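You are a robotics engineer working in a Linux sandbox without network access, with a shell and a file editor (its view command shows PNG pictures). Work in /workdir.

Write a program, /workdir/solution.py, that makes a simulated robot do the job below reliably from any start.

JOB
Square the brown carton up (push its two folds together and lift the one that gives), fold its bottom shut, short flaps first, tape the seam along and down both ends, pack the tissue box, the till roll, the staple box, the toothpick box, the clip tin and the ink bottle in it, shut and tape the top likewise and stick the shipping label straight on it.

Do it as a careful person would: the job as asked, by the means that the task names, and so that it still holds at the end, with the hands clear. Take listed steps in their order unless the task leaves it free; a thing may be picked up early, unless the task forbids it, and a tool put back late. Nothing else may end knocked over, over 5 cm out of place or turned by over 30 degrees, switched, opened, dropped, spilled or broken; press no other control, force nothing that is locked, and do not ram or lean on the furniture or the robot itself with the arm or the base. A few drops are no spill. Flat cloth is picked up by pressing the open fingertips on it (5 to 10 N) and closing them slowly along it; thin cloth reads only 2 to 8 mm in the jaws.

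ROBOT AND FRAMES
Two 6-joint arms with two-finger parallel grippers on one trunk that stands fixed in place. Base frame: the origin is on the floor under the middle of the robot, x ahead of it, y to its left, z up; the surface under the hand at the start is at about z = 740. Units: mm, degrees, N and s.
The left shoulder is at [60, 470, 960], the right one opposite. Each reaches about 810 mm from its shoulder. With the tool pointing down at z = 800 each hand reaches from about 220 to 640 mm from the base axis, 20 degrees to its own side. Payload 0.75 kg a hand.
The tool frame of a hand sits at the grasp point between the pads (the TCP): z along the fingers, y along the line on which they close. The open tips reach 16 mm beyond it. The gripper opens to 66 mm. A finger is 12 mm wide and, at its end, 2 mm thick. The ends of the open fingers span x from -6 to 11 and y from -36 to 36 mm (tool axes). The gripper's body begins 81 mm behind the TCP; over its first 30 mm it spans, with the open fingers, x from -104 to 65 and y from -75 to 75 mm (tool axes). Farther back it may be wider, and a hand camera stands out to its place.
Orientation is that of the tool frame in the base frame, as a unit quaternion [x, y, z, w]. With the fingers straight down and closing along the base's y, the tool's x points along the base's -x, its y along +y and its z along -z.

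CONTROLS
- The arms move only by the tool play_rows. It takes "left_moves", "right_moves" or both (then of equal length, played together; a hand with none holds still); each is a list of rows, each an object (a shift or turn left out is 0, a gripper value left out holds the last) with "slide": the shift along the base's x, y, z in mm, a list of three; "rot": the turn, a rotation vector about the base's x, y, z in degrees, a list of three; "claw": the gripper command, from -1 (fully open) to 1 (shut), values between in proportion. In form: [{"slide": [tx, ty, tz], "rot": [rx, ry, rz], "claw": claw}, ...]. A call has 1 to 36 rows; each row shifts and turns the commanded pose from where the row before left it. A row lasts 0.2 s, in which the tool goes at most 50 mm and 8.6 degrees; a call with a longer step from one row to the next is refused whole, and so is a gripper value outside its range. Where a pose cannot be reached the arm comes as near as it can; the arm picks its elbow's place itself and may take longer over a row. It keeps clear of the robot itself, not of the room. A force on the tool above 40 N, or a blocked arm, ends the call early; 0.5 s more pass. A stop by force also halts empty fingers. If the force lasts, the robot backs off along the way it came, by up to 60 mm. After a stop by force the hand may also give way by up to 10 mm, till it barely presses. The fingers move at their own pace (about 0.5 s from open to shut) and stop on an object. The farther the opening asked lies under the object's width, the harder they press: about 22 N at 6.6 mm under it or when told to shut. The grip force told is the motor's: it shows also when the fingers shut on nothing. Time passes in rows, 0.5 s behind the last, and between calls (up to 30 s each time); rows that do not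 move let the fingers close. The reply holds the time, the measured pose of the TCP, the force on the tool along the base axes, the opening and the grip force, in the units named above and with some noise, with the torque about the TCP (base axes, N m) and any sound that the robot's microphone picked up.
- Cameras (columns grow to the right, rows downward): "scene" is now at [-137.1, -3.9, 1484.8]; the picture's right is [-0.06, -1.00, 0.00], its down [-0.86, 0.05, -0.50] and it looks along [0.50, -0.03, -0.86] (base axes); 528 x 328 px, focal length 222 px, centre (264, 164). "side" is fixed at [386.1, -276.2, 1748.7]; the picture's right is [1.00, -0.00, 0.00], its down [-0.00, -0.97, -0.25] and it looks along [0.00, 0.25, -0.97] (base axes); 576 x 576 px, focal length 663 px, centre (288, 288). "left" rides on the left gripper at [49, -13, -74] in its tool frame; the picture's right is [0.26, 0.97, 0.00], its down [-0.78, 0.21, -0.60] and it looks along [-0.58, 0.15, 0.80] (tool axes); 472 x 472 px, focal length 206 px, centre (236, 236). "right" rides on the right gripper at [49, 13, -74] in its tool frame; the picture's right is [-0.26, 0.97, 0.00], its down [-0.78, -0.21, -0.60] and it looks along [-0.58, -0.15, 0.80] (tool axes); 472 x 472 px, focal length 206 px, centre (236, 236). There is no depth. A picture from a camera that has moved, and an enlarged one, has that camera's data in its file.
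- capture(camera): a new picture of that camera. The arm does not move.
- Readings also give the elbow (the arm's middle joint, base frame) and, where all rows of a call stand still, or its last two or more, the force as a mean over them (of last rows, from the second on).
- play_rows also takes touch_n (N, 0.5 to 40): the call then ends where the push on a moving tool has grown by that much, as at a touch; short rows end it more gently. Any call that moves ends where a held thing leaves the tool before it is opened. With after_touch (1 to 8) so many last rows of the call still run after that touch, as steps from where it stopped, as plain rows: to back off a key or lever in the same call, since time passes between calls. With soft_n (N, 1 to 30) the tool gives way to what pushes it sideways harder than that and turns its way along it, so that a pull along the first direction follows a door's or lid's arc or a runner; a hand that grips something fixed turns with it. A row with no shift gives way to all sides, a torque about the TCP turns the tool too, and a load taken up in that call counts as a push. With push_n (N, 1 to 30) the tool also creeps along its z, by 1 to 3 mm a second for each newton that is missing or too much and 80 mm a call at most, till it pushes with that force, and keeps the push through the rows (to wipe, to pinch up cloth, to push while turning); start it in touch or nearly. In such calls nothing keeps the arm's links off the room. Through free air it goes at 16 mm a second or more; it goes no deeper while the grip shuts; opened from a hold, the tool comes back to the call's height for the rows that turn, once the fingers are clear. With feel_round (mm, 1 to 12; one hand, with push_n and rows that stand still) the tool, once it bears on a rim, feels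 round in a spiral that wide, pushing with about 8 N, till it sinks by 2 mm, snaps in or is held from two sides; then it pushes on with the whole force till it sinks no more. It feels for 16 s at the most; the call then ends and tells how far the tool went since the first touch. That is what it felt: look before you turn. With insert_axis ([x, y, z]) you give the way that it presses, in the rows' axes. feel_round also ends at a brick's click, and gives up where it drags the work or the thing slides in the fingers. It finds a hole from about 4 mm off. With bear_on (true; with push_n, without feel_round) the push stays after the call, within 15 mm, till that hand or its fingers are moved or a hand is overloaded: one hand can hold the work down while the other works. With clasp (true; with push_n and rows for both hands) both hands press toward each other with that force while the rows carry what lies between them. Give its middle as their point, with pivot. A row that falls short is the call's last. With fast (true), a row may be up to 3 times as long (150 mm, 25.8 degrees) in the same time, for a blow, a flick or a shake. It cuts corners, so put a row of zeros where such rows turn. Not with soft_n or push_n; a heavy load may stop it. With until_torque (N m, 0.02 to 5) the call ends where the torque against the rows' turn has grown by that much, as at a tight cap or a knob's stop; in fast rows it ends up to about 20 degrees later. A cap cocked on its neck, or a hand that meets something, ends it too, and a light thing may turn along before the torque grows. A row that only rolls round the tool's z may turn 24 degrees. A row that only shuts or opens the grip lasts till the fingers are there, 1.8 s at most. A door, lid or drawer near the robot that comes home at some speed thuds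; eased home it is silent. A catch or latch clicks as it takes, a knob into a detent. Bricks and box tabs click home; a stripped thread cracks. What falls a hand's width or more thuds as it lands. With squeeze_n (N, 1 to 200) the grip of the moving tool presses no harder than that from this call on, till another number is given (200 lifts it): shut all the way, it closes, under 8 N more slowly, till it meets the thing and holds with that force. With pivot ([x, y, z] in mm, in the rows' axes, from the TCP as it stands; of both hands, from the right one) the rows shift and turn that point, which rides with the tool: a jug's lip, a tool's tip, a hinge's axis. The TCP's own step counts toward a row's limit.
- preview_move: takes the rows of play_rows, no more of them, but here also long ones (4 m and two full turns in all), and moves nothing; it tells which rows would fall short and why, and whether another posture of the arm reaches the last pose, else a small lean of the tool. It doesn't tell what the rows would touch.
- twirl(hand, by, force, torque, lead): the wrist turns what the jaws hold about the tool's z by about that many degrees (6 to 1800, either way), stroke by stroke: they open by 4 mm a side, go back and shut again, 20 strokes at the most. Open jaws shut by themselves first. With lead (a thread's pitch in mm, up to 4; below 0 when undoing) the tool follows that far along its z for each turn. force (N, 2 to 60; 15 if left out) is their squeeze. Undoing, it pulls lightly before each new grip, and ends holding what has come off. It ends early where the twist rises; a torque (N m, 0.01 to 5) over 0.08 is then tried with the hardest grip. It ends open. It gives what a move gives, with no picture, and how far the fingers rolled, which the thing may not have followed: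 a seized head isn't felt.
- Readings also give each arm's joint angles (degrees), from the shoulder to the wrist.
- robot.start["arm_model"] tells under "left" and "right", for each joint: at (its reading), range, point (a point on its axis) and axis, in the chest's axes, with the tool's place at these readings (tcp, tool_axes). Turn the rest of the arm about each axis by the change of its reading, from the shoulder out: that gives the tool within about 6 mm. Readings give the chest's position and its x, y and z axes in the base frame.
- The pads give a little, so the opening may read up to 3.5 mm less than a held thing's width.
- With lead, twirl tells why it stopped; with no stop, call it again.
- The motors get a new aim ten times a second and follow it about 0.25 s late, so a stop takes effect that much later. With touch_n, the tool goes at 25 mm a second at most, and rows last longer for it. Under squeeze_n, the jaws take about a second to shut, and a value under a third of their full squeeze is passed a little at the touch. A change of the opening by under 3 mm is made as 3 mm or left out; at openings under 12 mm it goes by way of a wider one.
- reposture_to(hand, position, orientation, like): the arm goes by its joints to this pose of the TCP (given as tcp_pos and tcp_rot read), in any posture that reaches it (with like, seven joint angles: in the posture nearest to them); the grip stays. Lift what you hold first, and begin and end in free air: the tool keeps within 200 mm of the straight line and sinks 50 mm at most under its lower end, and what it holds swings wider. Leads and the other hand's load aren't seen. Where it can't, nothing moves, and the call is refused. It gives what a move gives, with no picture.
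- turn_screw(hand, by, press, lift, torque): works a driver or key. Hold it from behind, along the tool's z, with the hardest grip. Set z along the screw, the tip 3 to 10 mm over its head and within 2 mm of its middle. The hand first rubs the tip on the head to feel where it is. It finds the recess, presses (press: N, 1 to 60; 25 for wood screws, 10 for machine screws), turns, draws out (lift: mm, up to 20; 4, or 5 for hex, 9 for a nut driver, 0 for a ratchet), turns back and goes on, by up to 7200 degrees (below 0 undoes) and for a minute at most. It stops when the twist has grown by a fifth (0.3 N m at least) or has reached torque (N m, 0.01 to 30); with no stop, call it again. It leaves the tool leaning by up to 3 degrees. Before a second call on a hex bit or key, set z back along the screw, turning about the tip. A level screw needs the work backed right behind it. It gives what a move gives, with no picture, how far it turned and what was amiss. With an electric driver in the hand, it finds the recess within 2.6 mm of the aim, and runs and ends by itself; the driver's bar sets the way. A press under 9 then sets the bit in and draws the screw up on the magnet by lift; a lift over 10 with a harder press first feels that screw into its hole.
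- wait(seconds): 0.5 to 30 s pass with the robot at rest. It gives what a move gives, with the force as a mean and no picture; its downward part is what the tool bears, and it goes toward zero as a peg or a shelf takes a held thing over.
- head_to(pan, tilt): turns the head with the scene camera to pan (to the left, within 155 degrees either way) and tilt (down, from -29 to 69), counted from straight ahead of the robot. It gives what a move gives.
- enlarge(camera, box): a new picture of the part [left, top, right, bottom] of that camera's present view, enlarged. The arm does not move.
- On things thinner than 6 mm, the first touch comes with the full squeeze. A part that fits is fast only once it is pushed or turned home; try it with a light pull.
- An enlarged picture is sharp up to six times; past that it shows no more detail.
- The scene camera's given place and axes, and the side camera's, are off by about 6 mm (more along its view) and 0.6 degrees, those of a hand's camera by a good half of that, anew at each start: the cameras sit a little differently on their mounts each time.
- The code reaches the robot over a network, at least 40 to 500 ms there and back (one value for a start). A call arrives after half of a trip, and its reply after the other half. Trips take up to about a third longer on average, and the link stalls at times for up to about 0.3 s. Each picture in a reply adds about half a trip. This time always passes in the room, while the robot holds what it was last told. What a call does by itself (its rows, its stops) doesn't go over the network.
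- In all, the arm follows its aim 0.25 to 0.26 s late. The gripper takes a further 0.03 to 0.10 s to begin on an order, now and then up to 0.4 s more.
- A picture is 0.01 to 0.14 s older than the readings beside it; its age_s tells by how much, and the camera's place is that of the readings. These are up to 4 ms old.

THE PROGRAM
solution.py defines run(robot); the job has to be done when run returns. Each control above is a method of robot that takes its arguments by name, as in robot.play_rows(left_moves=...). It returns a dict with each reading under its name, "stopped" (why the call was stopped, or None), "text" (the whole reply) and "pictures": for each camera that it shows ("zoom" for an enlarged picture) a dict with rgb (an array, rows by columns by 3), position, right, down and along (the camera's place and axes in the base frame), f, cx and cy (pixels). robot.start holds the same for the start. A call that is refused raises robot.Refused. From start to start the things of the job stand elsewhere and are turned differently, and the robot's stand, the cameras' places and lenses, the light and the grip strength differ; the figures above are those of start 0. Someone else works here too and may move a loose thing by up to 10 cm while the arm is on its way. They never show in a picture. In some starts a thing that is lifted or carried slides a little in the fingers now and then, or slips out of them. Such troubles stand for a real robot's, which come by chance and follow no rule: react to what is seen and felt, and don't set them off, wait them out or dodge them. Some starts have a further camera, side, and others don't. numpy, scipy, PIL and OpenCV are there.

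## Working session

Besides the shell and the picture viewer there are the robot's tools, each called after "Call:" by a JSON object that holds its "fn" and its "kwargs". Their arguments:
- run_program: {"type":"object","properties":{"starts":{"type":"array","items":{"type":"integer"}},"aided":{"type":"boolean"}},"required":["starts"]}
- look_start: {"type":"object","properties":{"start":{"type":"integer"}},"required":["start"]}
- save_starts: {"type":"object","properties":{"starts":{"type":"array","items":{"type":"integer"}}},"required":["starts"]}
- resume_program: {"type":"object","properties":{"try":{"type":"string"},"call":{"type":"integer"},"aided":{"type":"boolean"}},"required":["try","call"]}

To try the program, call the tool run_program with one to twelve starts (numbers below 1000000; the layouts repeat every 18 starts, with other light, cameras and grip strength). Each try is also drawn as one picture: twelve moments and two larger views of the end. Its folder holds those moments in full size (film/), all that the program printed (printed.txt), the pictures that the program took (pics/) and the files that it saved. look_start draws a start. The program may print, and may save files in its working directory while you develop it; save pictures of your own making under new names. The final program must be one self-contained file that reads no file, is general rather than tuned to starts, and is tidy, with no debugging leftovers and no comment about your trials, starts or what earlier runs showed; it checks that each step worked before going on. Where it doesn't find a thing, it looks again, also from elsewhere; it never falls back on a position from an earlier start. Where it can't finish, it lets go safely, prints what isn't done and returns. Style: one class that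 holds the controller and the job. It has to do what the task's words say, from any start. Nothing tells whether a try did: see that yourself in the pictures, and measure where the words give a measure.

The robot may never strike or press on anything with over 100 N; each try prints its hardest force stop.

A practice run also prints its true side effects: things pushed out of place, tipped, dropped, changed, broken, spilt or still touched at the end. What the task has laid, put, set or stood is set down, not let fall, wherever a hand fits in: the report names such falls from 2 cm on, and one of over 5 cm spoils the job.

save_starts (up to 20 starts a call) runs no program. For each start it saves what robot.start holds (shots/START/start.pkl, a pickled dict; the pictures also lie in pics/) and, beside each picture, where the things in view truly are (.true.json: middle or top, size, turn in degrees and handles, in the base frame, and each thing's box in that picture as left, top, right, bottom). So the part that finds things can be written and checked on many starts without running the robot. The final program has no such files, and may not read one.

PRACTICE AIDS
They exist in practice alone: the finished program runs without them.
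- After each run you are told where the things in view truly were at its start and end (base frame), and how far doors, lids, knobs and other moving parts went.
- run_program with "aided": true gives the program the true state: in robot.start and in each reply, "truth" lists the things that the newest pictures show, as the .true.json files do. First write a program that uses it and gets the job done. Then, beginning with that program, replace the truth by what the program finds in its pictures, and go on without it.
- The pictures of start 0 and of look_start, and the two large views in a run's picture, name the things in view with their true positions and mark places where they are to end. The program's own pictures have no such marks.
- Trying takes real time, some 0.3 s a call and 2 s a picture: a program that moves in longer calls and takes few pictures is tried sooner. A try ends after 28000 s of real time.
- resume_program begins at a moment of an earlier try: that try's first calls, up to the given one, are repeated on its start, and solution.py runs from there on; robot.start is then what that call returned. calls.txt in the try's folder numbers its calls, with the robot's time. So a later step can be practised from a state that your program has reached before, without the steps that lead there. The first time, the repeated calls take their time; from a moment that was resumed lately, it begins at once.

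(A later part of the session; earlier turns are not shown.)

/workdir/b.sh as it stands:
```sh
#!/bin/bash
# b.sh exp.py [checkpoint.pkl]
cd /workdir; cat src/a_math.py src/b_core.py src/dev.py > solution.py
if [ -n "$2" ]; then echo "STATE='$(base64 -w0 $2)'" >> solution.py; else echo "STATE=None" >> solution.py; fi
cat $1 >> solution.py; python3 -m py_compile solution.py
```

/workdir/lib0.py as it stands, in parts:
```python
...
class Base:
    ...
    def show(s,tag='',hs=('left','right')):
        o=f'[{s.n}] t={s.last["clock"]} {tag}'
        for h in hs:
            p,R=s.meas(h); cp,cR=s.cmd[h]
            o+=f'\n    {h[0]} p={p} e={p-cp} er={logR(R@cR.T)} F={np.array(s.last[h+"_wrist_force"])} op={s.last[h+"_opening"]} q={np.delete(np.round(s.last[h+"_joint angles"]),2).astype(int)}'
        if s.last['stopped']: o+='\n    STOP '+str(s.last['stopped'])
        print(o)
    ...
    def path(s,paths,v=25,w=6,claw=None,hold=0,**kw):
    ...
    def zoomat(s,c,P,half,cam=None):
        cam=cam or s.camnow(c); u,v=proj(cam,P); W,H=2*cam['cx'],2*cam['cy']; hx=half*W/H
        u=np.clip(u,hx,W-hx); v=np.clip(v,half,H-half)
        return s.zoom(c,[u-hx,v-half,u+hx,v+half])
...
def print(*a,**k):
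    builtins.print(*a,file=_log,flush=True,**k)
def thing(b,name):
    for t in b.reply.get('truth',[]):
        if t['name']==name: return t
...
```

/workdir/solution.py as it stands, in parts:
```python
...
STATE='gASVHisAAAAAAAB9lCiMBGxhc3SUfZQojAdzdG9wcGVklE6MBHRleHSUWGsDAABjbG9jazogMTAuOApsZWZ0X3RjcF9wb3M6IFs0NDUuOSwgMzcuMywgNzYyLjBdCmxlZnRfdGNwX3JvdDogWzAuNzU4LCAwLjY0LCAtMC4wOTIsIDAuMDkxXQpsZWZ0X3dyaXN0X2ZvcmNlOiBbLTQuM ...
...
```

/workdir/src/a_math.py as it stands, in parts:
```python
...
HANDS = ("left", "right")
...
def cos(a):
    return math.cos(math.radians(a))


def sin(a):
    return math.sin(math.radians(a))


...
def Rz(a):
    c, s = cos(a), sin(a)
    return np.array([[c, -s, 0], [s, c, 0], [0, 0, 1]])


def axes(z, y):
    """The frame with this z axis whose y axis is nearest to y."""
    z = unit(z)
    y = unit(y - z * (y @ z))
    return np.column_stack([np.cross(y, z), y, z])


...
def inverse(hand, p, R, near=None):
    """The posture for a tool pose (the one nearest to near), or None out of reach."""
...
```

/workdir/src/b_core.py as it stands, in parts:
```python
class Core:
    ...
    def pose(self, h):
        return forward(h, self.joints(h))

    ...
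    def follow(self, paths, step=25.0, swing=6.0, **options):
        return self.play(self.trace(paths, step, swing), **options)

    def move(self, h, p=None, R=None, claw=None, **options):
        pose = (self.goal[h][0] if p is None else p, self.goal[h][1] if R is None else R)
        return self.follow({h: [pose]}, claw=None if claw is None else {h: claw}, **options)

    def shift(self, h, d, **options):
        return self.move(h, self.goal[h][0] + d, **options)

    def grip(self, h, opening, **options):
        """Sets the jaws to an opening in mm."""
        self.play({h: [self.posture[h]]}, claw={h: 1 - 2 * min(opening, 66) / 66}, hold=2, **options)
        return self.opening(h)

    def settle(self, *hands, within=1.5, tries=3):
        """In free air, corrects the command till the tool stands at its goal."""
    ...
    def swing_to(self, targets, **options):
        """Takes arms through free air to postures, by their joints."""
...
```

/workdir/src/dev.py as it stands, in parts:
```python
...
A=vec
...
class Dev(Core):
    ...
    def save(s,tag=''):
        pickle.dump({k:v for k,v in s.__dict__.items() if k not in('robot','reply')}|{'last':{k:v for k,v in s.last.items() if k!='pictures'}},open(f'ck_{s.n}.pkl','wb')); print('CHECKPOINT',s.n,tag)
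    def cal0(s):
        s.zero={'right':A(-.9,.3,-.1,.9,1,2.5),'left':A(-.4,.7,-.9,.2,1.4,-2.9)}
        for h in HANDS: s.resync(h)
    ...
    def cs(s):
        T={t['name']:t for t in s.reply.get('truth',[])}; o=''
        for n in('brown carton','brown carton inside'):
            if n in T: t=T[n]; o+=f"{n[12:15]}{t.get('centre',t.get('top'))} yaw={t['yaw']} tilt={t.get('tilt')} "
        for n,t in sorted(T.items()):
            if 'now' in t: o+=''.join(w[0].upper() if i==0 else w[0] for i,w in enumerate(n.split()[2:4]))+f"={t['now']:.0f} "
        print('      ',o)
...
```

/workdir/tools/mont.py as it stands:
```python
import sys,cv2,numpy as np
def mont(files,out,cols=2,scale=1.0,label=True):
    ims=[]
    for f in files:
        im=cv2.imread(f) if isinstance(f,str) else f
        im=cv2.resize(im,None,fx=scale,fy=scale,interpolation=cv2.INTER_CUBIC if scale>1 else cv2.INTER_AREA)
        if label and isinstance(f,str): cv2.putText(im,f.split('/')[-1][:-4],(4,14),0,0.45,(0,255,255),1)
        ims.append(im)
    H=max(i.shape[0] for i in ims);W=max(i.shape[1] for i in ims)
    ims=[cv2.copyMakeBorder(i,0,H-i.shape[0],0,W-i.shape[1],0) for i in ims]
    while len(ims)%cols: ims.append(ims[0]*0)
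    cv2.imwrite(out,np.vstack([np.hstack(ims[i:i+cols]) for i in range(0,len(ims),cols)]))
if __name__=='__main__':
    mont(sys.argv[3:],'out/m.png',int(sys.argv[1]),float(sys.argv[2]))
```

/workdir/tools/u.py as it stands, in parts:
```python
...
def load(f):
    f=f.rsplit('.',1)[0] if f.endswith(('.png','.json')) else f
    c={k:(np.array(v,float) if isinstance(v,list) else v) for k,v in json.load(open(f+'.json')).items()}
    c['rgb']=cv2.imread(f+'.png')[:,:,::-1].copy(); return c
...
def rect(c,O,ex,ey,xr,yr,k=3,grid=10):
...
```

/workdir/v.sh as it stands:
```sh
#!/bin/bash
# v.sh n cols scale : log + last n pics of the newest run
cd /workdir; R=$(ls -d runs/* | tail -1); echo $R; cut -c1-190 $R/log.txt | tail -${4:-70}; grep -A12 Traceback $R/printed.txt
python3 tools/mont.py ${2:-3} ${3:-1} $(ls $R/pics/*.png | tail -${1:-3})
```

```bash
cd /workdir && ./v.sh 1 1 1
```

```text
runs/015_start0
[11]  | l e=[ 1.3 -2.   6.9] r=0.8 F=[-4  5  4] op=23 | r e=[-1.1 -0.7  0.4] r=0.3 F=[-5 -4  2] op=23
[-110.2    1.8    5. ] [259.   -0.9   5.3]
[12] F=6 | l e=[ 0.6 -3.3  5.8] r=0.9 F=[-6 13  7] op=23 | r e=[-0.4  0.7  0.9] r=0.5 F=[ -6 -10   3] op=23
       [421.0, -70.0, 742.0] yaw=-102.0 tilt=0  in[377.0, -61.0, 824.0] yaw=-102.0 tilt=None Bw=178 Lb=0 Lt=0 Lw=2 Rw=2 
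[-108.8    1.4    3.9] [257.4  -0.6   5.9]
[13]  | l e=[ 0.4 -3.   4.8] r=0.8 F=[-3 13  6] op=23 | r e=[-0.7  0.6 -1.1] r=0.8 F=[ 0 -7 -7] op=23
       [420.0, -69.0, 743.0] yaw=-102.0 tilt=1  in[377.0, -59.0, 825.0] yaw=-102.0 tilt=None Bw=178 Lb=0 Lt=0 Lw=2 Rw=2 
[-109.     1.1    2.9] [257.1  -0.8  10.9]
[14] F=9 | l e=[ 0.6 -3.   5. ] r=1.0 F=[-1 14  4] op=23 | r e=[-0.7  0.6 -0.5] r=0.8 F=[ -1 -11  -7] op=23
       [420.0, -69.0, 743.0] yaw=-102.0 tilt=1  in[377.0, -59.0, 825.0] yaw=-102.0 tilt=None Bw=178 Lb=0 Lt=0 Lw=2 Rw=2 
[-109.     1.3    3.1] [257.1  -0.8  11.5]
[15]  | l e=[ 0.6 -3.   5. ] r=1.0 F=[ 0 14  3] op=23 | r e=[-0.4  0.3  0.2] r=0.9 F=[ -2 -12  -6] op=23
       [420.0, -69.0, 745.0] yaw=-102.0 tilt=2  in[377.0, -58.0, 827.0] yaw=-102.0 tilt=None Bw=178 Lb=0 Lt=0 Lw=2 Rw=2 
[-109.     1.3    3.1] [256.8  -0.4  19.2]
[16] F=12 | l e=[ 0.4 -3.2  5.1] r=1.0 F=[-2 21  5] op=23 | r e=[-1.1  0.7  0.2] r=0.8 F=[ -4 -16  -5] op=23
       [420.0, -69.0, 745.0] yaw=-102.0 tilt=2  in[377.0, -57.0, 827.0] yaw=-102.0 tilt=None Bt=0 Bw=178 Lb=0 Lt=0 Lw=2 Rw=2 
[-108.7    1.2    3.2] [256.5  -1.2  19.2]
[17]  | l e=[ 0.7 -2.6  5.1] r=1.1 F=[-2 20  6] op=23 | r e=[-1.6  0.6 -1.7] r=0.9 F=[  0 -15  -6] op=23
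       [420.0, -69.0, 747.0] yaw=-102.0 tilt=3  in[377.0, -56.0, 828.0] yaw=-102.0 tilt=None Bt=0 Bw=178 Lb=0 Lt=0 Lw=2 Rw=2 
[-109.4    1.3    3.2] [256.2  -1.7  24.3]
[18] F=15 | l e=[ 1.3 -2.8  5.3] r=1.4 F=[ 2 22  5] op=23 | r e=[-2.2  1.  -1.1] r=1.1 F=[ -6 -21  -6] op=23
       [420.0, -69.0, 747.0] yaw=-102.0 tilt=3  in[377.0, -56.0, 829.0] yaw=-102.0 tilt=None Bt=0 Bw=178 Lb=0 Lt=0 Lw=2 Rw=2 
[-109.2    1.9    3.5] [255.9  -2.5  24.9]
[19]  | l e=[ 1.1 -3.   5.4] r=1.5 F=[ 3 20  4] op=23 | r e=[-1.6  0.9 -1.8] r=1.2 F=[ -6 -20  -6] op=23
       [420.0, -69.0, 749.0] yaw=-102.0 tilt=4  in[378.0, -54.0, 830.0] yaw=-102.0 tilt=None Bt=0 Bw=178 Lb=0 Lt=0 Lw=2 Rw=2 
[-109.     1.8    3.6] [255.3  -1.8  31.2]
   STOP stopped in row 2 (left hand): the arm was blocked (hand on something outside); the commanded pose is now the measured one
[20] F=18 | l e=[0. 0. 0.] r=0.0 F=[-6  7  0] op=23 | r e=[0. 0. 0.] r=0.0 F=[1 0 1] op=23
       [420.0, -70.0, 742.0] yaw=-102.0 tilt=0  in[376.0, -60.0, 824.0] yaw=-102.0 tilt=None Bt=0 Bw=178 Lb=0 Lt=0 Lw=2 Rw=2 
[-110.3    0.6    3.1] [255.4  -1.8  31.8]
[21]  | l e=[ 0.5 -0.6  1. ] r=0.1 F=[-7  7  1] op=23 | r e=[-1.4 -1.  -1.9] r=0.4 F=[ 0  0 -6] op=23
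       [420.0, -70.0, 742.0] yaw=-102.0 tilt=0  in[376.0, -60.0, 824.0] yaw=-102.0 tilt=None Bw=178 Ft=-0 Lb=0 Lt=0 Lw=2 Rw=2 
[-109.8    1.2    4.1] [256.3  -3.1  36.9]
       [420.0, -70.0, 742.0] yaw=-102.0 tilt=0  in[376.0, -60.0, 824.0] yaw=-102.0 tilt=None Bw=178 Ft=-0 Lb=0 Lt=0 Lw=2 Rb=-0 
CHECKPOINT 23 
```

View /workdir/out/m2.png

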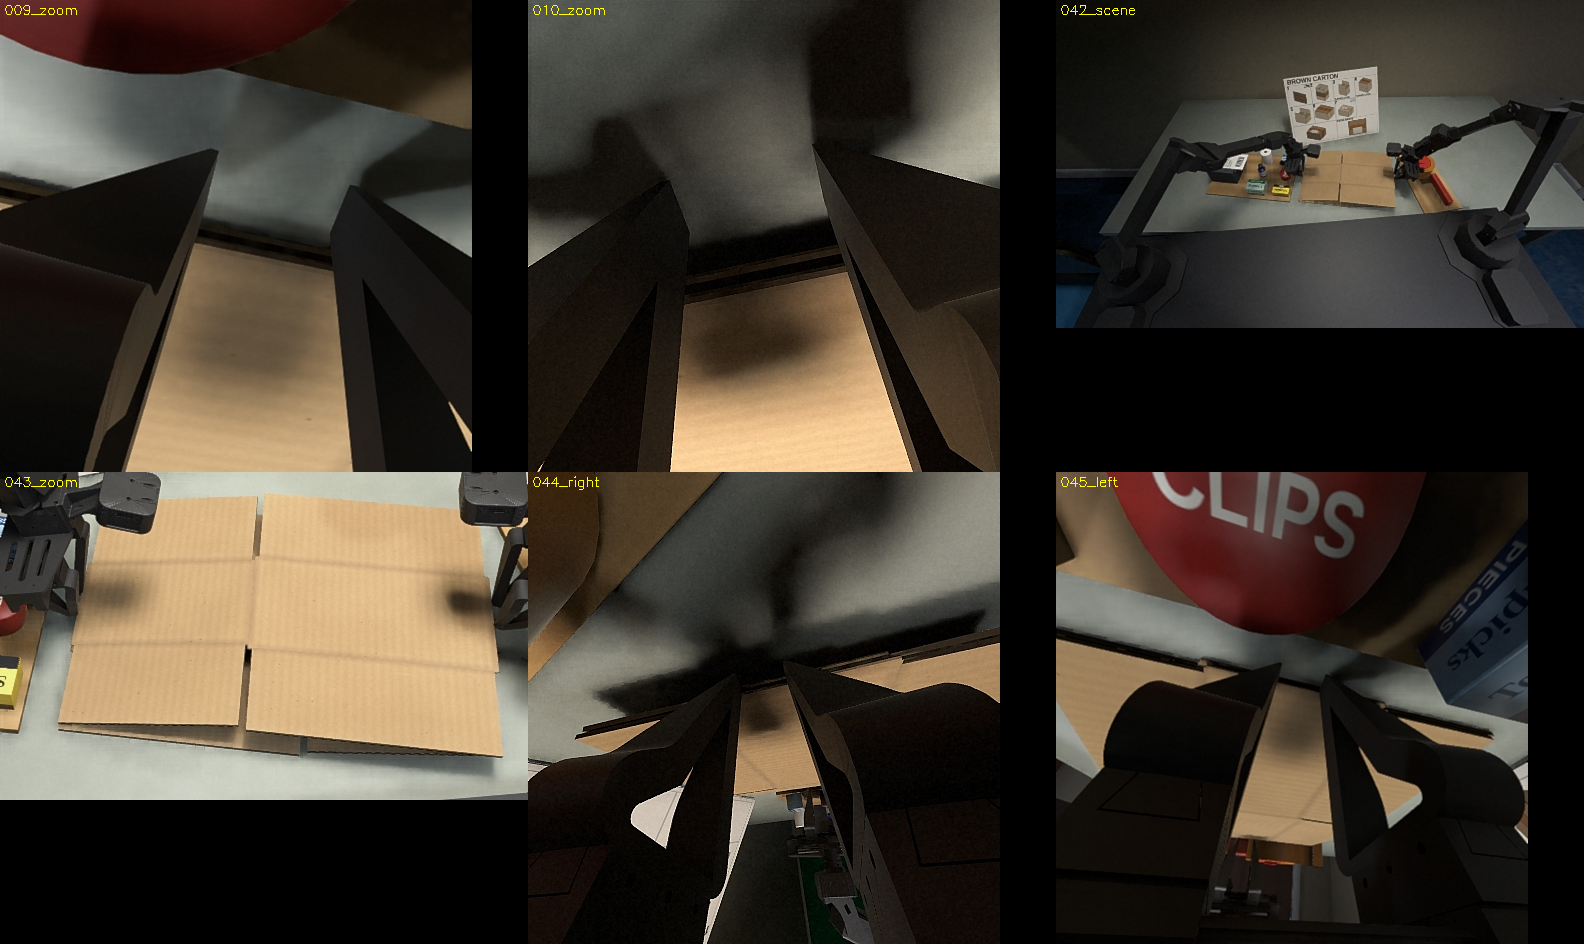

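```bash
cd /workdir && cat > e.py <<'EOF'
def run(robot):
    b=Dev(robot,STATE)
    t=b.thing('brown carton'); O=A(*t['centre'][:2],740); C=Rz(t['yaw']); u,v=C[:,0],C[:,1]
    W=lambda a,c,z: O+C@A(a,c,z)
    RL=axes(-Z+.25*u,v); RR=axes(-Z-.35*u,-v)
    pt=A(-6,0,16); b.point={h:pt for h in HANDS}
    tip=lambda R,p:(p-R@pt,R)
    at=lambda h:C.T@(b.pose(h)[0]+b.pose(h)[1]@pt-O)
    for a,F in ((16,9),(24,5),(35,3),(45,2),(55,1)):
        b.push={'left':u*F-Z*3,'right':-u*F}
        b.follow({'left':[b.goal['left']],'right':[tip(RR,W(105+160*cos(a),4,4+160*sin(a)))]},step=8)
        b.show(f'a={a}'); b.cs(); print(at('left'),at('right'))
    b.zoomat('scene',O+u*50+Z*50,170); b.cs(); b.save()
    b.push={h:np.zeros(3) for h in HANDS}
    b.follow({'left':[tip(RL,W(-112,0,30)),tip(RL,W(-190,0,150))]}); b.cs()
    for a in (65,75,85,90):
        b.follow({'right':[tip(RR,W(105+160*cos(a),4,4+157*sin(a)))]},step=8)
        b.show(f'a={a}'); b.cs(); print(at('left'),at('right'))
    b.zoomat('scene',O+u*50+Z*50,170); b.cs(); b.save()
    for k in range(4):
        b.shift('right',u*20,step=8); b.cs()
    b.zoomat('scene',O+u*50+Z*50,170); b.cs()
EOF
./b.sh e.py runs/014_start0/ck_38.pkl
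```

```text
(no output)
```

Call:
{"fn": "resume_program", "kwargs": {"try": "runs/014_start0", "call": 38, "aided": true}}

```text
start 0: the program ran to its end; ended at 70 s after 17 calls; force stops 0; side effects: none; picture: runs/016_start0/film.png
truly, at the start (base frame, mm): brown carton middle [420.0, -77.0, 742.0], turned -102.0 degrees; tissue box middle [375.0, 215.0, 768.0], turned 78.0 degrees; brown carton inside top [376.0, -68.0, 823.0], turned -102.0 degrees; till roll middle [528.0, 184.0, 776.0], turned -12.0 degrees; staple box middle [355.0, 120.0, 761.0], turned 78.0 degrees; toothpick box middle [508.0, 88.0, 763.0], turned 78.0 degrees; clip tin middle [432.0, 104.0, 762.0], turned -12.0 degrees; ink bottle middle [451.0, 199.0, 779.0], turned -12.0 degrees; shipping label middle [474.0, 312.0, 823.0], turned -12.0 degrees; goods board middle [458.0, 233.0, 744.0], turned -12.0 degrees; label feeder middle [479.0, 337.0, 785.0], turned -12.0 degrees; brown carton left bottom flap middle [340.0, -34.0, 748.0], turned to 0.0 degrees (shut 90.0, open 0.0); brown carton front bottom flap middle [331.0, -58.0, 742.0], turned to 0.0 degrees (shut 90.0, open 0.0); brown carton back bottom flap middle [297.0, -214.0, 751.0], turned to 0.0 degrees (shut 90.0, open 0.0); brown carton left wall middle [425.0, -52.0, 748.0], turned to 2.0 degrees (shut 90.0, open 0.0); brown carton back wall middle [386.0, -233.0, 751.0], turned to 178.0 degrees (shut 90.0, open 0.0)
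truly, at the end (base frame, mm): brown carton middle [431.0, -33.0, 746.0], turned -101.0 degrees; tissue box middle [375.0, 215.0, 768.0], turned 78.0 degrees; brown carton inside top [387.0, -28.0, 828.0], turned -101.0 degrees; till roll middle [528.0, 184.0, 776.0], turned -12.0 degrees; staple box middle [355.0, 120.0, 761.0], turned 78.0 degrees; toothpick box middle [508.0, 89.0, 763.0], turned 78.0 degrees; clip tin middle [432.0, 104.0, 762.0], turned -12.0 degrees; ink bottle middle [451.0, 199.0, 779.0], turned -12.0 degrees; shipping label middle [474.0, 312.0, 823.0], turned -12.0 degrees; brown carton back wall middle [400.0, -189.0, 768.0], turned to 171.2 degrees (shut 90.0, open 0.0); brown carton right wall middle [395.0, -214.0, 751.0], turned to 8.8 degrees (shut 90.0, open 0.0); brown carton back bottom flap middle [310.0, -171.0, 768.0], turned to 0.1 degrees (shut 90.0, open 0.0); brown carton back top flap middle [489.0, -207.0, 768.0], turned to 0.0 degrees (shut 90.0, open 0.0); goods board middle [458.0, 233.0, 744.0], turned -12.0 degrees; brown carton right bottom flap middle [309.0, -197.0, 751.0], turned to 0.5 degrees (shut 90.0, open 0.0); brown carton right top flap middle [480.0, -231.0, 751.0], turned to 0.5 degrees (shut 90.0, open 0.0)
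truly, parts that move: brown carton left bottom flap turns from 90 (shut) to 0 (open) degrees: 0 at the start, 0 to 0 on the way, 0 at the end; brown carton front bottom flap turns from 90 (shut) to 0 (open) degrees: 0 at the start, 0 to 0 on the way, 0 at the end; brown carton back bottom flap turns from 90 (shut) to 0 (open) degrees: 0 at the start, 0 to 0.1 on the way, 0.1 at the end; brown carton left wall turns from 90 (shut) to 0 (open) degrees: 2 at the start, 2 to 52.4 on the way, 52.4 at the end; brown carton back wall turns from 90 (shut) to 0 (open) degrees: 178 at the start, 127.6 to 178 on the way, 171.2 at the end; brown carton right wall turns from 90 (shut) to 0 (open) degrees: 2 at the start, 2 to 52.4 on the way, 8.8 at the end; brown carton left top flap turns from 90 (shut) to 0 (open) degrees: 0 at the start, 0 to 0 on the way, 0 at the end; brown carton right top flap turns from 90 (shut) to 0 (open) degrees: -0 at the start, -0 to 0.5 on the way, 0.5 at the end
```

```bash
cd /workdir; ./v.sh 3 3 1
```

```text
runs/016_start0
[39] a=16 | l e=[-2.3 -4.6  4.8] r=1.4 F=[-7 20  6] op=23 | r e=[5.1 0.3 2.4] r=1.4 F=[ -2 -10  -6] op=23
       [419.0, -72.0, 742.0] yaw=-102.0 tilt=0  in[376.0, -62.0, 823.0] yaw=-102.0 tilt=None Bw=163 Lb=0 Lt=0 Lw=17 Rt=-0 Rw=17 
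[-101.1    0.9    3. ] [257.4   9.3  50.6]
[40] a=24 | l e=[-0.4 -3.6  4.9] r=0.8 F=[-8 16  5] op=23 | r e=[ 4.6 -3.2  1.3] r=1.0 F=[-3 -8 -5] op=23
       [421.0, -71.0, 747.0] yaw=-102.0 tilt=3  in[378.0, -57.0, 829.0] yaw=-102.0 tilt=None Bw=163 Lb=0 Lt=0 Lw=17 Rb=-0 Rt=-0 Rw=17 
[-102.5    2.6    3. ] [253.3   9.4  70.4]
[41] a=35 | l e=[-0.1 -3.2  4.8] r=0.7 F=[0 5 5] op=23 | r e=[ 5.  -2.8  1.7] r=0.8 F=[-1 -6 -5] op=23
       [420.0, -71.0, 745.0] yaw=-103.0 tilt=2  in[377.0, -59.0, 827.0] yaw=-103.0 tilt=None Bw=148 Lb=0 Lt=0 Lw=32 Rb=-0 Rt=-0 Rw=32 
[-103.1    2.8    2.9] [237.7   9.7  97.4]
[42] a=45 | l e=[ 0.2 -3.4  4.8] r=0.8 F=[ 8 -4  8] op=23 | r e=[ 3.3 -2.6  1.9] r=0.8 F=[ 0 -4 -5] op=23
       [420.0, -72.0, 744.0] yaw=-103.0 tilt=1  in[377.0, -60.0, 826.0] yaw=-103.0 tilt=None Bw=138 Lb=0 Lt=0 Lw=42 Rb=-0 Rt=-0 Rw=42 
[-102.9    3.2    2.9] [220.1   8.  119. ]
[43] a=55 | l e=[-0.1 -2.8  4.2] r=0.7 F=[ 5 -3  9] op=23 | r e=[ 4.  -4.3  1.7] r=0.9 F=[ 0 -4 -5] op=23
       [420.0, -72.0, 744.0] yaw=-103.0 tilt=1  in[377.0, -61.0, 826.0] yaw=-103.0 tilt=None Bw=128 Lb=0 Lt=0 Lw=52 Rb=-0 Rt=-0 Rw=52 
[-103.5    2.8    2.3] [200.3   9.  136.7]
       [421.0, -72.0, 745.0] yaw=-103.0 tilt=1  in[377.0, -61.0, 826.0] yaw=-103.0 tilt=None Bw=128 Lb=0 Lt=0 Lw=52 Rb=-0 Rt=-0 Rw=52 
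CHECKPOINT 44 
       [431.0, -33.0, 746.0] yaw=-101.0 tilt=2  in[387.0, -28.0, 828.0] yaw=-101.0 tilt=None Bb=0 Bt=0 Bw=171 Rb=0 Rt=0 Rw=9 
[46] a=65 | l e=[-1.8  3.1 -1.2] r=0.7 F=[12 -8 -1] op=23 | r e=[ 2.7 -1.2  1.4] r=0.6 F=[-6 -4 -1] op=23
       [431.0, -33.0, 746.0] yaw=-101.0 tilt=2  in[387.0, -28.0, 828.0] yaw=-101.0 tilt=None Bb=0 Bt=0 Bw=171 Rb=0 Rt=0 Rw=9 
[-192.8   -2.5  148.7] [173.3   7.1 147.6]
[47] a=75 | l e=[-1.8  3.1 -1.2] r=0.7 F=[11 -8 -2] op=23 | r e=[ 2.9 -1.9  1.7] r=0.8 F=[-6 -5 -2] op=23
       [431.0, -33.0, 746.0] yaw=-101.0 tilt=2  in[387.0, -28.0, 828.0] yaw=-101.0 tilt=None Bb=0 Bt=0 Bw=171 Rb=0 Rt=0 Rw=9 
[-192.8   -2.5  148.7] [147.8   7.4 157.2]
[48] a=85 | l e=[-1.8  3.1 -1.2] r=0.7 F=[11 -9 -1] op=23 | r e=[ 2.  -1.2  1.7] r=0.7 F=[-6 -5 -1] op=23
       [431.0, -33.0, 746.0] yaw=-101.0 tilt=2  in[387.0, -28.0, 828.0] yaw=-101.0 tilt=None Bb=0 Bt=0 Bw=171 Rb=0 Rt=0 Rw=9 
[-192.8   -2.5  148.7] [119.8   6.4 162. ]
[49] a=90 | l e=[-1.8  3.1 -1.2] r=0.7 F=[ 10 -10   0] op=23 | r e=[ 1.6 -1.4  2.9] r=0.9 F=[-6 -5 -1] op=23
       [431.0, -33.0, 746.0] yaw=-101.0 tilt=2  in[387.0, -28.0, 828.0] yaw=-101.0 tilt=None Bb=0 Bt=0 Bw=171 Rb=0 Rt=0 Rw=9 
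[-192.8   -2.5  148.7] [106.1   6.  163.8]
       [431.0, -33.0, 746.0] yaw=-101.0 tilt=2  in[387.0, -28.0, 828.0] yaw=-101.0 tilt=None Bb=0 Bt=0 Bw=171 Rb=0 Rt=0 Rw=9 
CHECKPOINT 50 
       [431.0, -33.0, 746.0] yaw=-101.0 tilt=2  in[387.0, -28.0, 828.0] yaw=-101.0 tilt=None Bb=0 Bt=0 Bw=171 Rb=0 Rt=0 Rw=9 
       [431.0, -33.0, 746.0] yaw=-101.0 tilt=2  in[387.0, -28.0, 828.0] yaw=-101.0 tilt=None Bb=0 Bt=0 Bw=171 Rb=0 Rt=0 Rw=9 
       [431.0, -33.0, 746.0] yaw=-101.0 tilt=2  in[387.0, -28.0, 828.0] yaw=-101.0 tilt=None Bb=0 Bt=0 Bw=171 Rb=0 Rt=0 Rw=9 
       [431.0, -33.0, 746.0] yaw=-101.0 tilt=2  in[387.0, -28.0, 828.0] yaw=-101.0 tilt=None Bb=0 Bt=0 Bw=171 Rb=0 Rt=0 Rw=9 
       [431.0, -33.0, 746.0] yaw=-101.0 tilt=2  in[387.0, -28.0, 828.0] yaw=-101.0 tilt=None Bb=0 Bt=0 Bw=171 Rb=0 Rt=0 Rw=9 
```

View /workdir/out/m.png

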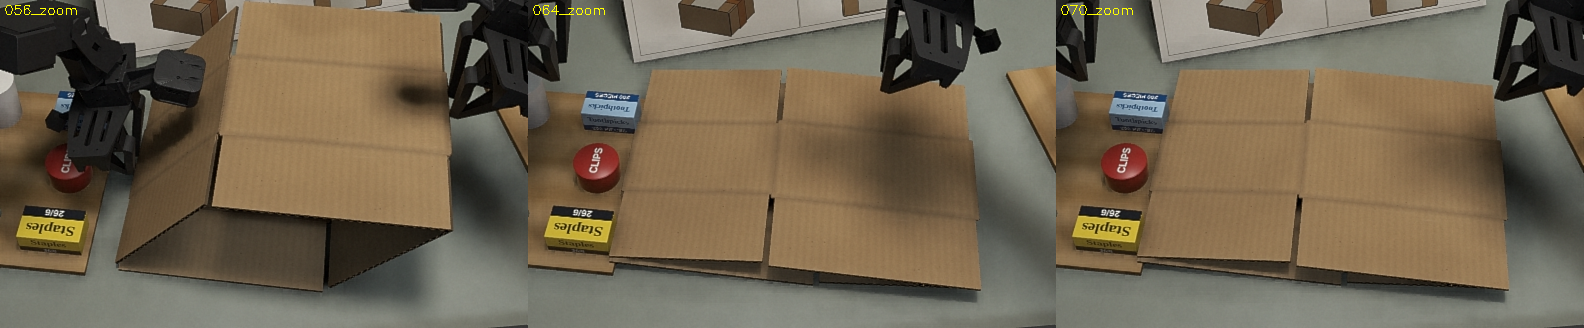

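```bash
cd /workdir && cat tools/top.py; python3 tools/top.py >/dev/null 2>&1; python3 - <<'EOF'
import json,glob
for s in range(18):
    T={}
    for f in glob.glob(f'/workdir/shots/{s}/pics/*.true.json'):
        d=json.load(open(f))
        for t in (d if isinstance(d,list) else d.get('things',d)): T[t['name']]=t
    o=f'{s:2d}'
    for n in('brown carton','goods board','red tape gun','shipping label'):
        t=T.get(n); o+=f" | {n[:6]} {[int(x) for x in t['centre'][:2]] if t else None} {t and int(t['yaw'])}"
    print(o)
print(list(T))
EOF
```

```text
import sys; sys.path.insert(0,'tools')
from u import *
from mont import mont
ims=[]
for s in range(18):
    st=pickle.load(open(f'shots/{s}/start.pkl','rb'))
    th={}
    for c in st['pictures']:
        for t in json.load(open(f'shots/{s}/pics/000_{c}.true.json'))['things']: th[t['name']]=t
    k=.42
    im=rect(st['pictures']['scene'],A(0,0,742),A(0,-1,0),A(1,0,0),(-520,680),(120,880),k,0)
    px=lambda p:(int((-p[1]+520)*k),int((880-p[0])*k))
    for y in (470,-470):
        for r in (600,750): cv2.circle(im,px((60,y)),int(r*k),(255,255,0),1)
    for x in (300,400,500,600): cv2.circle(im,px((x,0)),2,(0,0,255),-1)
    ci=th['brown carton inside']; C=Rz(ci['yaw']); O=A(*ci['top'])+C@A(0,45,0)
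    cv2.polylines(im,[np.array([px(O+C@A(a,b,0)) for a,b in((-105,-130),(265,-130),(265,130),(-105,130))])],True,(0,255,0))
    cv2.putText(im,str(s),(5,20),0,.7,(0,255,255),2); ims.append(im)
    g=th.get('red tape gun',{}); l=th['shipping label']; ib=th['ink bottle']
    print(s,'carton',O[:2].round(),ci['yaw'],'gun',g.get('centre'),g.get('yaw'),g.get('handles'),'ink',ib['centre'][:2],'label',l['centre'][:2],l['yaw'])
mont(ims,'out/m.png',3)
 0 | brown  [420, -77] -102 | goods  [458, 233] -12 | red ta None None | shippi [474, 312] -12
 1 | brown  None None | goods  [453, 181] -88 | red ta None None | shippi [533, 184] -88
 2 | brown  None None | goods  None None | red ta None None | shippi [520, 118] -89
 3 | brown  None None | goods  [479, 220] -95 | red ta None None | shippi [559, 213] -95
 4 | brown  [517, -65] -78 | goods  [470, 236] 6 | red ta None None | shippi [462, 315] 6
 5 | brown  None None | goods  [445, 119] 92 | red ta None None | shippi [365, 117] 92
 6 | brown  [451, -121] -82 | goods  [465, 152] -88 | red ta None None | shippi [545, 155] -88
 7 | brown  [503, -136] -98 | goods  [506, 198] -22 | red ta None None | shippi [536, 272] -22
 8 | brown  None None | goods  [527, 154] -113 | red ta None None | shippi [601, 123] -113
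 9 | brown  None None | goods  None None | red ta None None | shippi [432, 219] 98
10 | brown  None None | goods  [498, 163] -83 | red ta None None | shippi [577, 173] -83
11 | brown  [515, -139] -98 | goods  [518, 156] 111 | red ta None None | shippi [444, 128] 111
12 | brown  None None | goods  [462, 118] -83 | red ta None None | shippi [542, 127] -83
13 | brown  None None | goods  None None | red ta None None | shippi [545, 35] 155
14 | brown  [451, -82] -97 | goods  [472, 237] -57 | red ta None None | shippi [539, 280] -57
15 | brown  [454, -94] -97 | goods  [474, 233] -116 | red ta None None | shippi [545, 197] -116
16 | brown  None None | goods  [464, 152] 165 | red ta None None | shippi [443, 75] 165
17 | brown  None None | goods  None None | red ta None None | shippi [541, 156] -87
['tissue box', 'brown carton inside', 'till roll', 'staple box', 'toothpick box', 'clip tin', 'ink bottle', 'shipping label', 'brown carton left bottom flap', 'brown carton front bottom flap', 'brown carton back bottom flap', 'brown carton left wall', 'brown carton back wall', 'brown carton left top flap', 'brown carton front top flap', 'brown carton back top flap']
```

View /workdir/out/m.png

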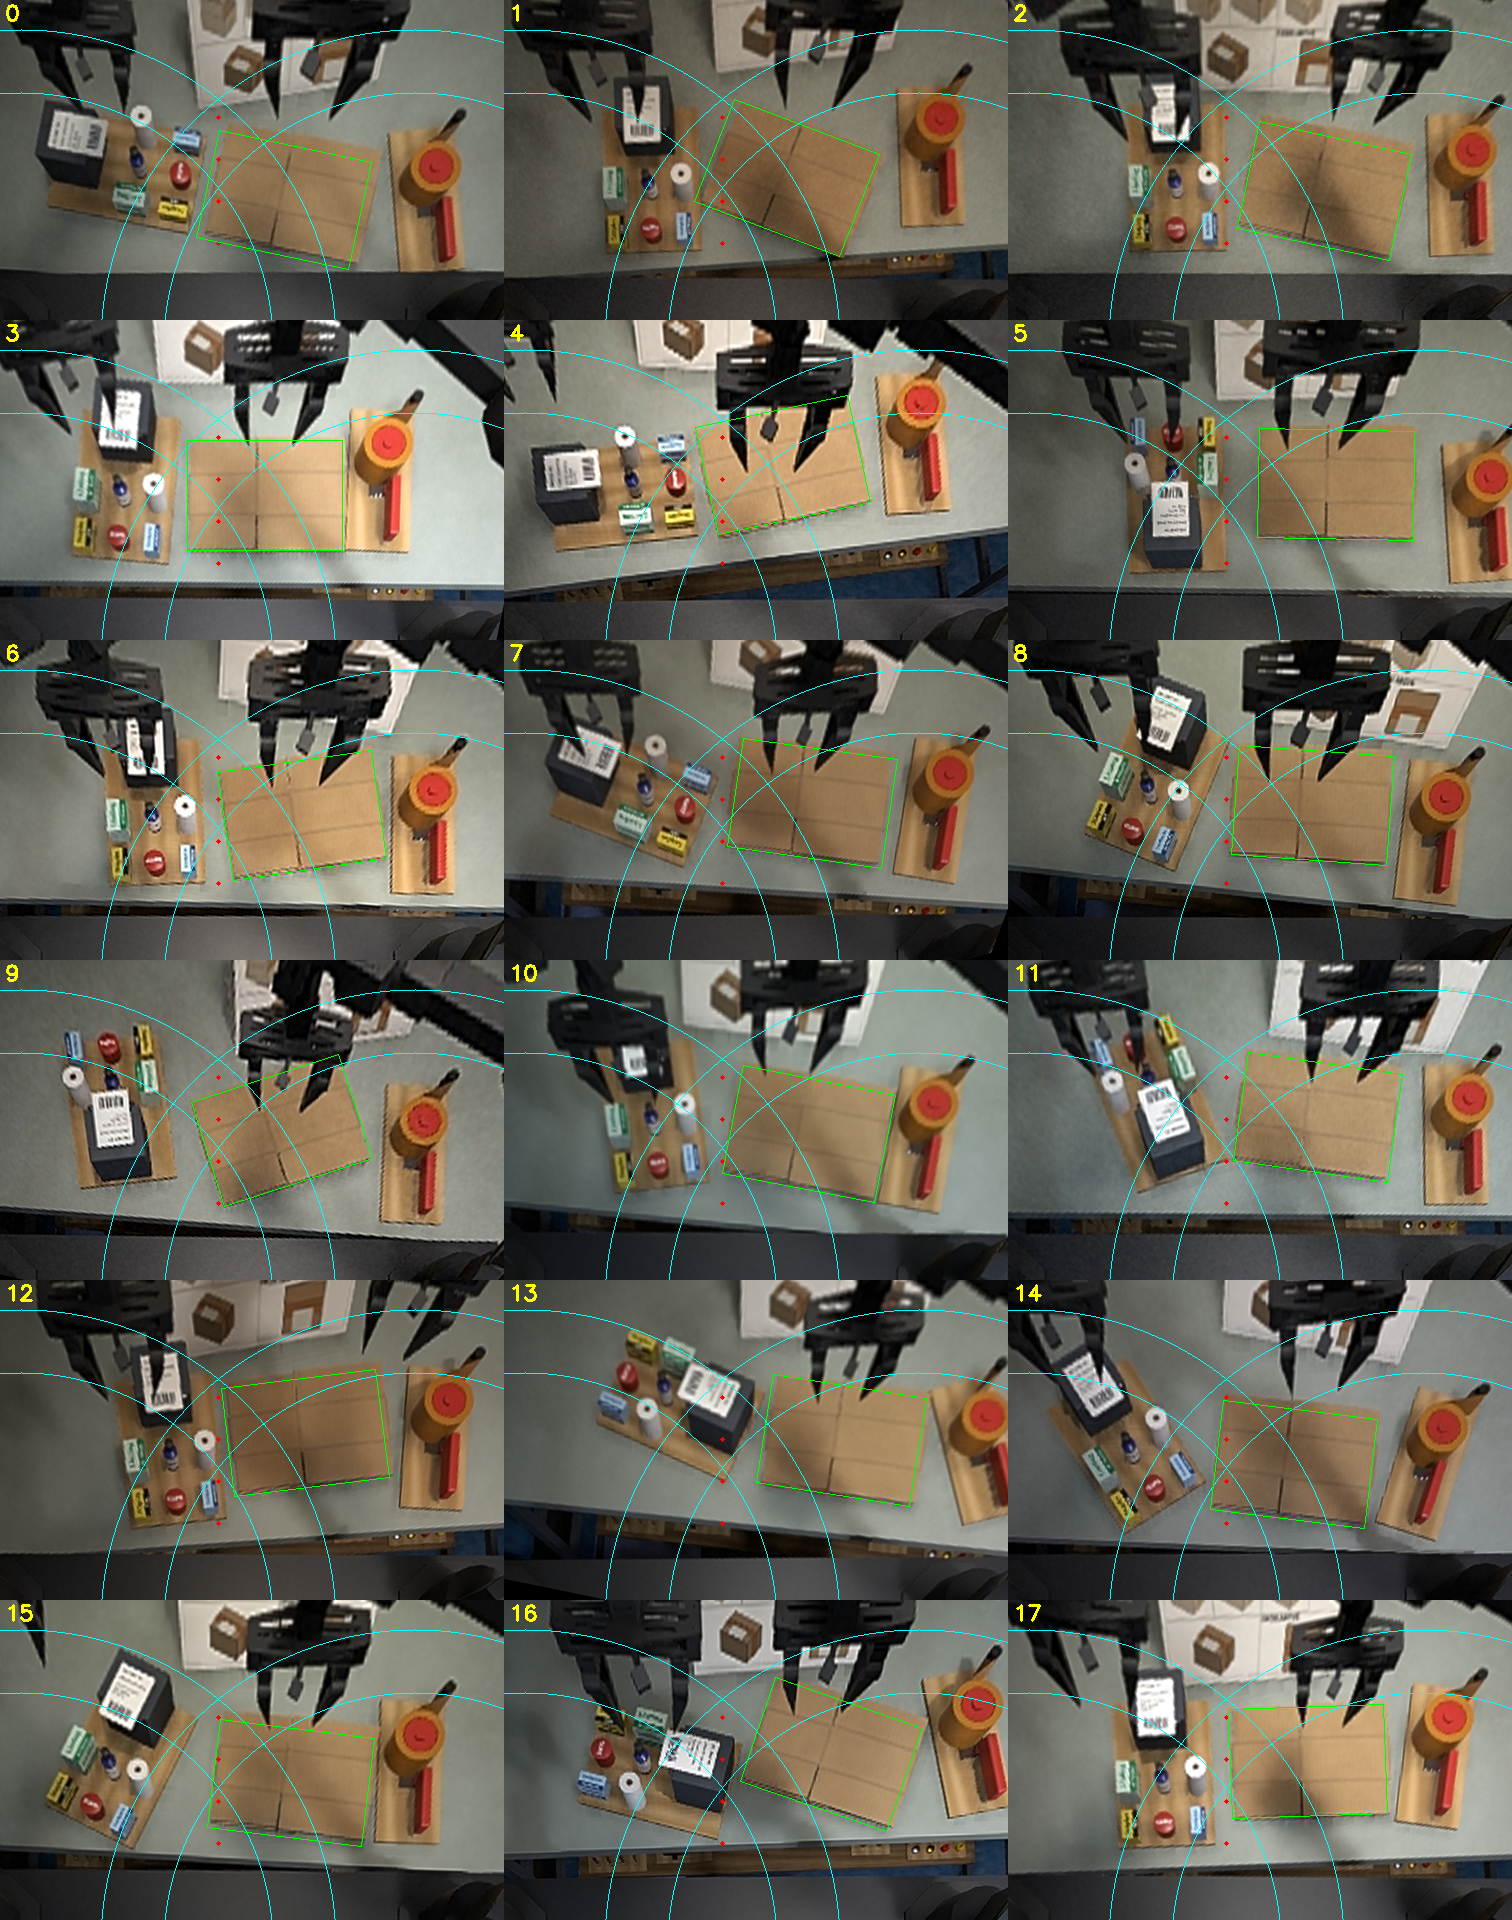

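```bash
cd /workdir && cat > e.py <<'EOF'
def run(robot):
    b=Dev(robot); b.cal0(); out=[]
    cam=robot.start['pictures']['side']; al=A(*cam['along'])
    b.move('left',A(330,330,1050))
    P=A(*cam['position'])+al*760+A(60,0,0)
    for y,op in ((np.cross(al,X),66),(np.cross(al,X),0),(al,0)):
        R=axes(X,y); q=inverse('right',P,R,b.posture['right']); print(q)
        b.swing_to({'right':q}); b.grip('right',op); b.settle('right')
        z=b.zoomat('side',P-X*100,140); out.append((z,b.pose('right')))
        z=b.zoomat('side',P-X*25,55); out.append((z,b.pose('right')))
    pickle.dump(out,open('g.pkl','wb'))
EOF
./b.sh e.py
```

```text
(no output)
```

Call:
{"fn": "run_program", "kwargs": {"starts": [0], "aided": true}}

```text
start 0: the program ran to its end; ended at 25 s after 19 calls; force stops 0; side effects: none; picture: runs/017_start0/film.png
truly, at the start (base frame, mm): brown carton middle [420.0, -77.0, 742.0], turned -102.0 degrees; tissue box middle [375.0, 215.0, 768.0], turned 78.0 degrees; brown carton inside top [376.0, -68.0, 823.0], turned -102.0 degrees; till roll middle [528.0, 184.0, 776.0], turned -12.0 degrees; staple box middle [355.0, 120.0, 761.0], turned 78.0 degrees; toothpick box middle [508.0, 88.0, 763.0], turned 78.0 degrees; clip tin middle [432.0, 104.0, 762.0], turned -12.0 degrees; ink bottle middle [451.0, 199.0, 779.0], turned -12.0 degrees; shipping label middle [474.0, 312.0, 823.0], turned -12.0 degrees; goods board middle [458.0, 233.0, 744.0], turned -12.0 degrees; label feeder middle [479.0, 337.0, 785.0], turned -12.0 degrees; brown carton left bottom flap middle [340.0, -34.0, 748.0], turned to 0.0 degrees (shut 90.0, open 0.0); brown carton front bottom flap middle [331.0, -58.0, 742.0], turned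 to 0.0 degrees (shut 90.0, open 0.0); brown carton back bottom flap middle [297.0, -214.0, 751.0], turned to 0.0 degrees (shut 90.0, open 0.0); brown carton left wall middle [425.0, -52.0, 748.0], turned to 2.0 degrees (shut 90.0, open 0.0); brown carton back wall middle [386.0, -233.0, 751.0], turned to 178.0 degrees (shut 90.0, open 0.0)
truly, at the end (base frame, mm): brown carton middle [420.0, -77.0, 742.0], turned -102.0 degrees; tissue box middle [375.0, 215.0, 768.0], turned 78.0 degrees; brown carton inside top [376.0, -68.0, 823.0], turned -102.0 degrees; till roll middle [528.0, 184.0, 776.0], turned -12.0 degrees; staple box middle [355.0, 120.0, 761.0], turned 78.0 degrees; toothpick box middle [508.0, 88.0, 763.0], turned 78.0 degrees; clip tin middle [432.0, 104.0, 762.0], turned -12.0 degrees; ink bottle middle [451.0, 199.0, 779.0], turned -12.0 degrees; shipping label middle [474.0, 312.0, 823.0], turned -12.0 degrees; brown carton left wall middle [425.0, -52.0, 748.0], turned to 2.0 degrees (shut 90.0, open 0.0); brown carton left top flap middle [511.0, -71.0, 748.0], turned to 0.0 degrees (shut 90.0, open 0.0); brown carton front top flap middle [509.0, -96.0, 742.0], turned to 0.0 degrees (shut 90.0, open 0.0); brown carton left bottom flap middle [340.0, -34.0, 748.0], turned to 0.0 degrees (shut 90.0, open 0.0); brown carton front bottom flap middle [331.0, -58.0, 742.0], turned to 0.0 degrees (shut 90.0, open 0.0); label feeder middle [479.0, 337.0, 785.0], turned -12.0 degrees; brown carton back wall middle [386.0, -233.0, 751.0], turned to 178.0 degrees (shut 90.0, open 0.0)
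truly, parts that move: brown carton left bottom flap turns from 90 (shut) to 0 (open) degrees: 0 at the start, 0 to 0 on the way, 0 at the end; brown carton front bottom flap turns from 90 (shut) to 0 (open) degrees: 0 at the start, 0 to 0 on the way, 0 at the end; brown carton back bottom flap turns from 90 (shut) to 0 (open) degrees: 0 at the start, 0 to 0 on the way, 0 at the end; brown carton left wall turns from 90 (shut) to 0 (open) degrees: 2 at the start, 2 to 2 on the way, 2 at the end; brown carton back wall turns from 90 (shut) to 0 (open) degrees: 178 at the start, 178 to 178 on the way, 178 at the end; brown carton left top flap turns from 90 (shut) to 0 (open) degrees: 0 at the start, 0 to 0 on the way, 0 at the end; brown carton front top flap turns from 90 (shut) to 0 (open) degrees: 0 at the start, 0 to 0 on the way, 0 at the end
```

```bash
cd /workdir && cat runs/017*/log.txt; python3 - <<'EOF'
import sys; sys.path.insert(0,'tools')
from u import *
from mont import mont
D=pickle.load(open('runs/017_start0/g.pkl','rb')); ims=[]
for i,(c,(p,R)) in enumerate(D):
    c={k:(np.array(v,float) if isinstance(v,list) else v) for k,v in c.items()}
    ey=R[:,1] if i<4 else R[:,0]
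    c['rgb']=(255*(c['rgb']/255.)**.6).astype(np.uint8)
    ims.append(rect(c,p,R[:,2],ey,(-240,40),(-125,115),2.2,10) if i%2==0 else rect(c,p,R[:,2],ey,(-75,37),(-48,48),5.5,10))
mont(ims[0::2]+ims[1::2],'out/m.png',3)
EOF
```

```text
[  64.1   27.5  100.7 -106.7   69.9  -34.3]
[  64.1   27.5  100.7 -106.7   69.9  -34.3]
[  64.1   27.5  100.7 -106.7   69.9   55.7]
```

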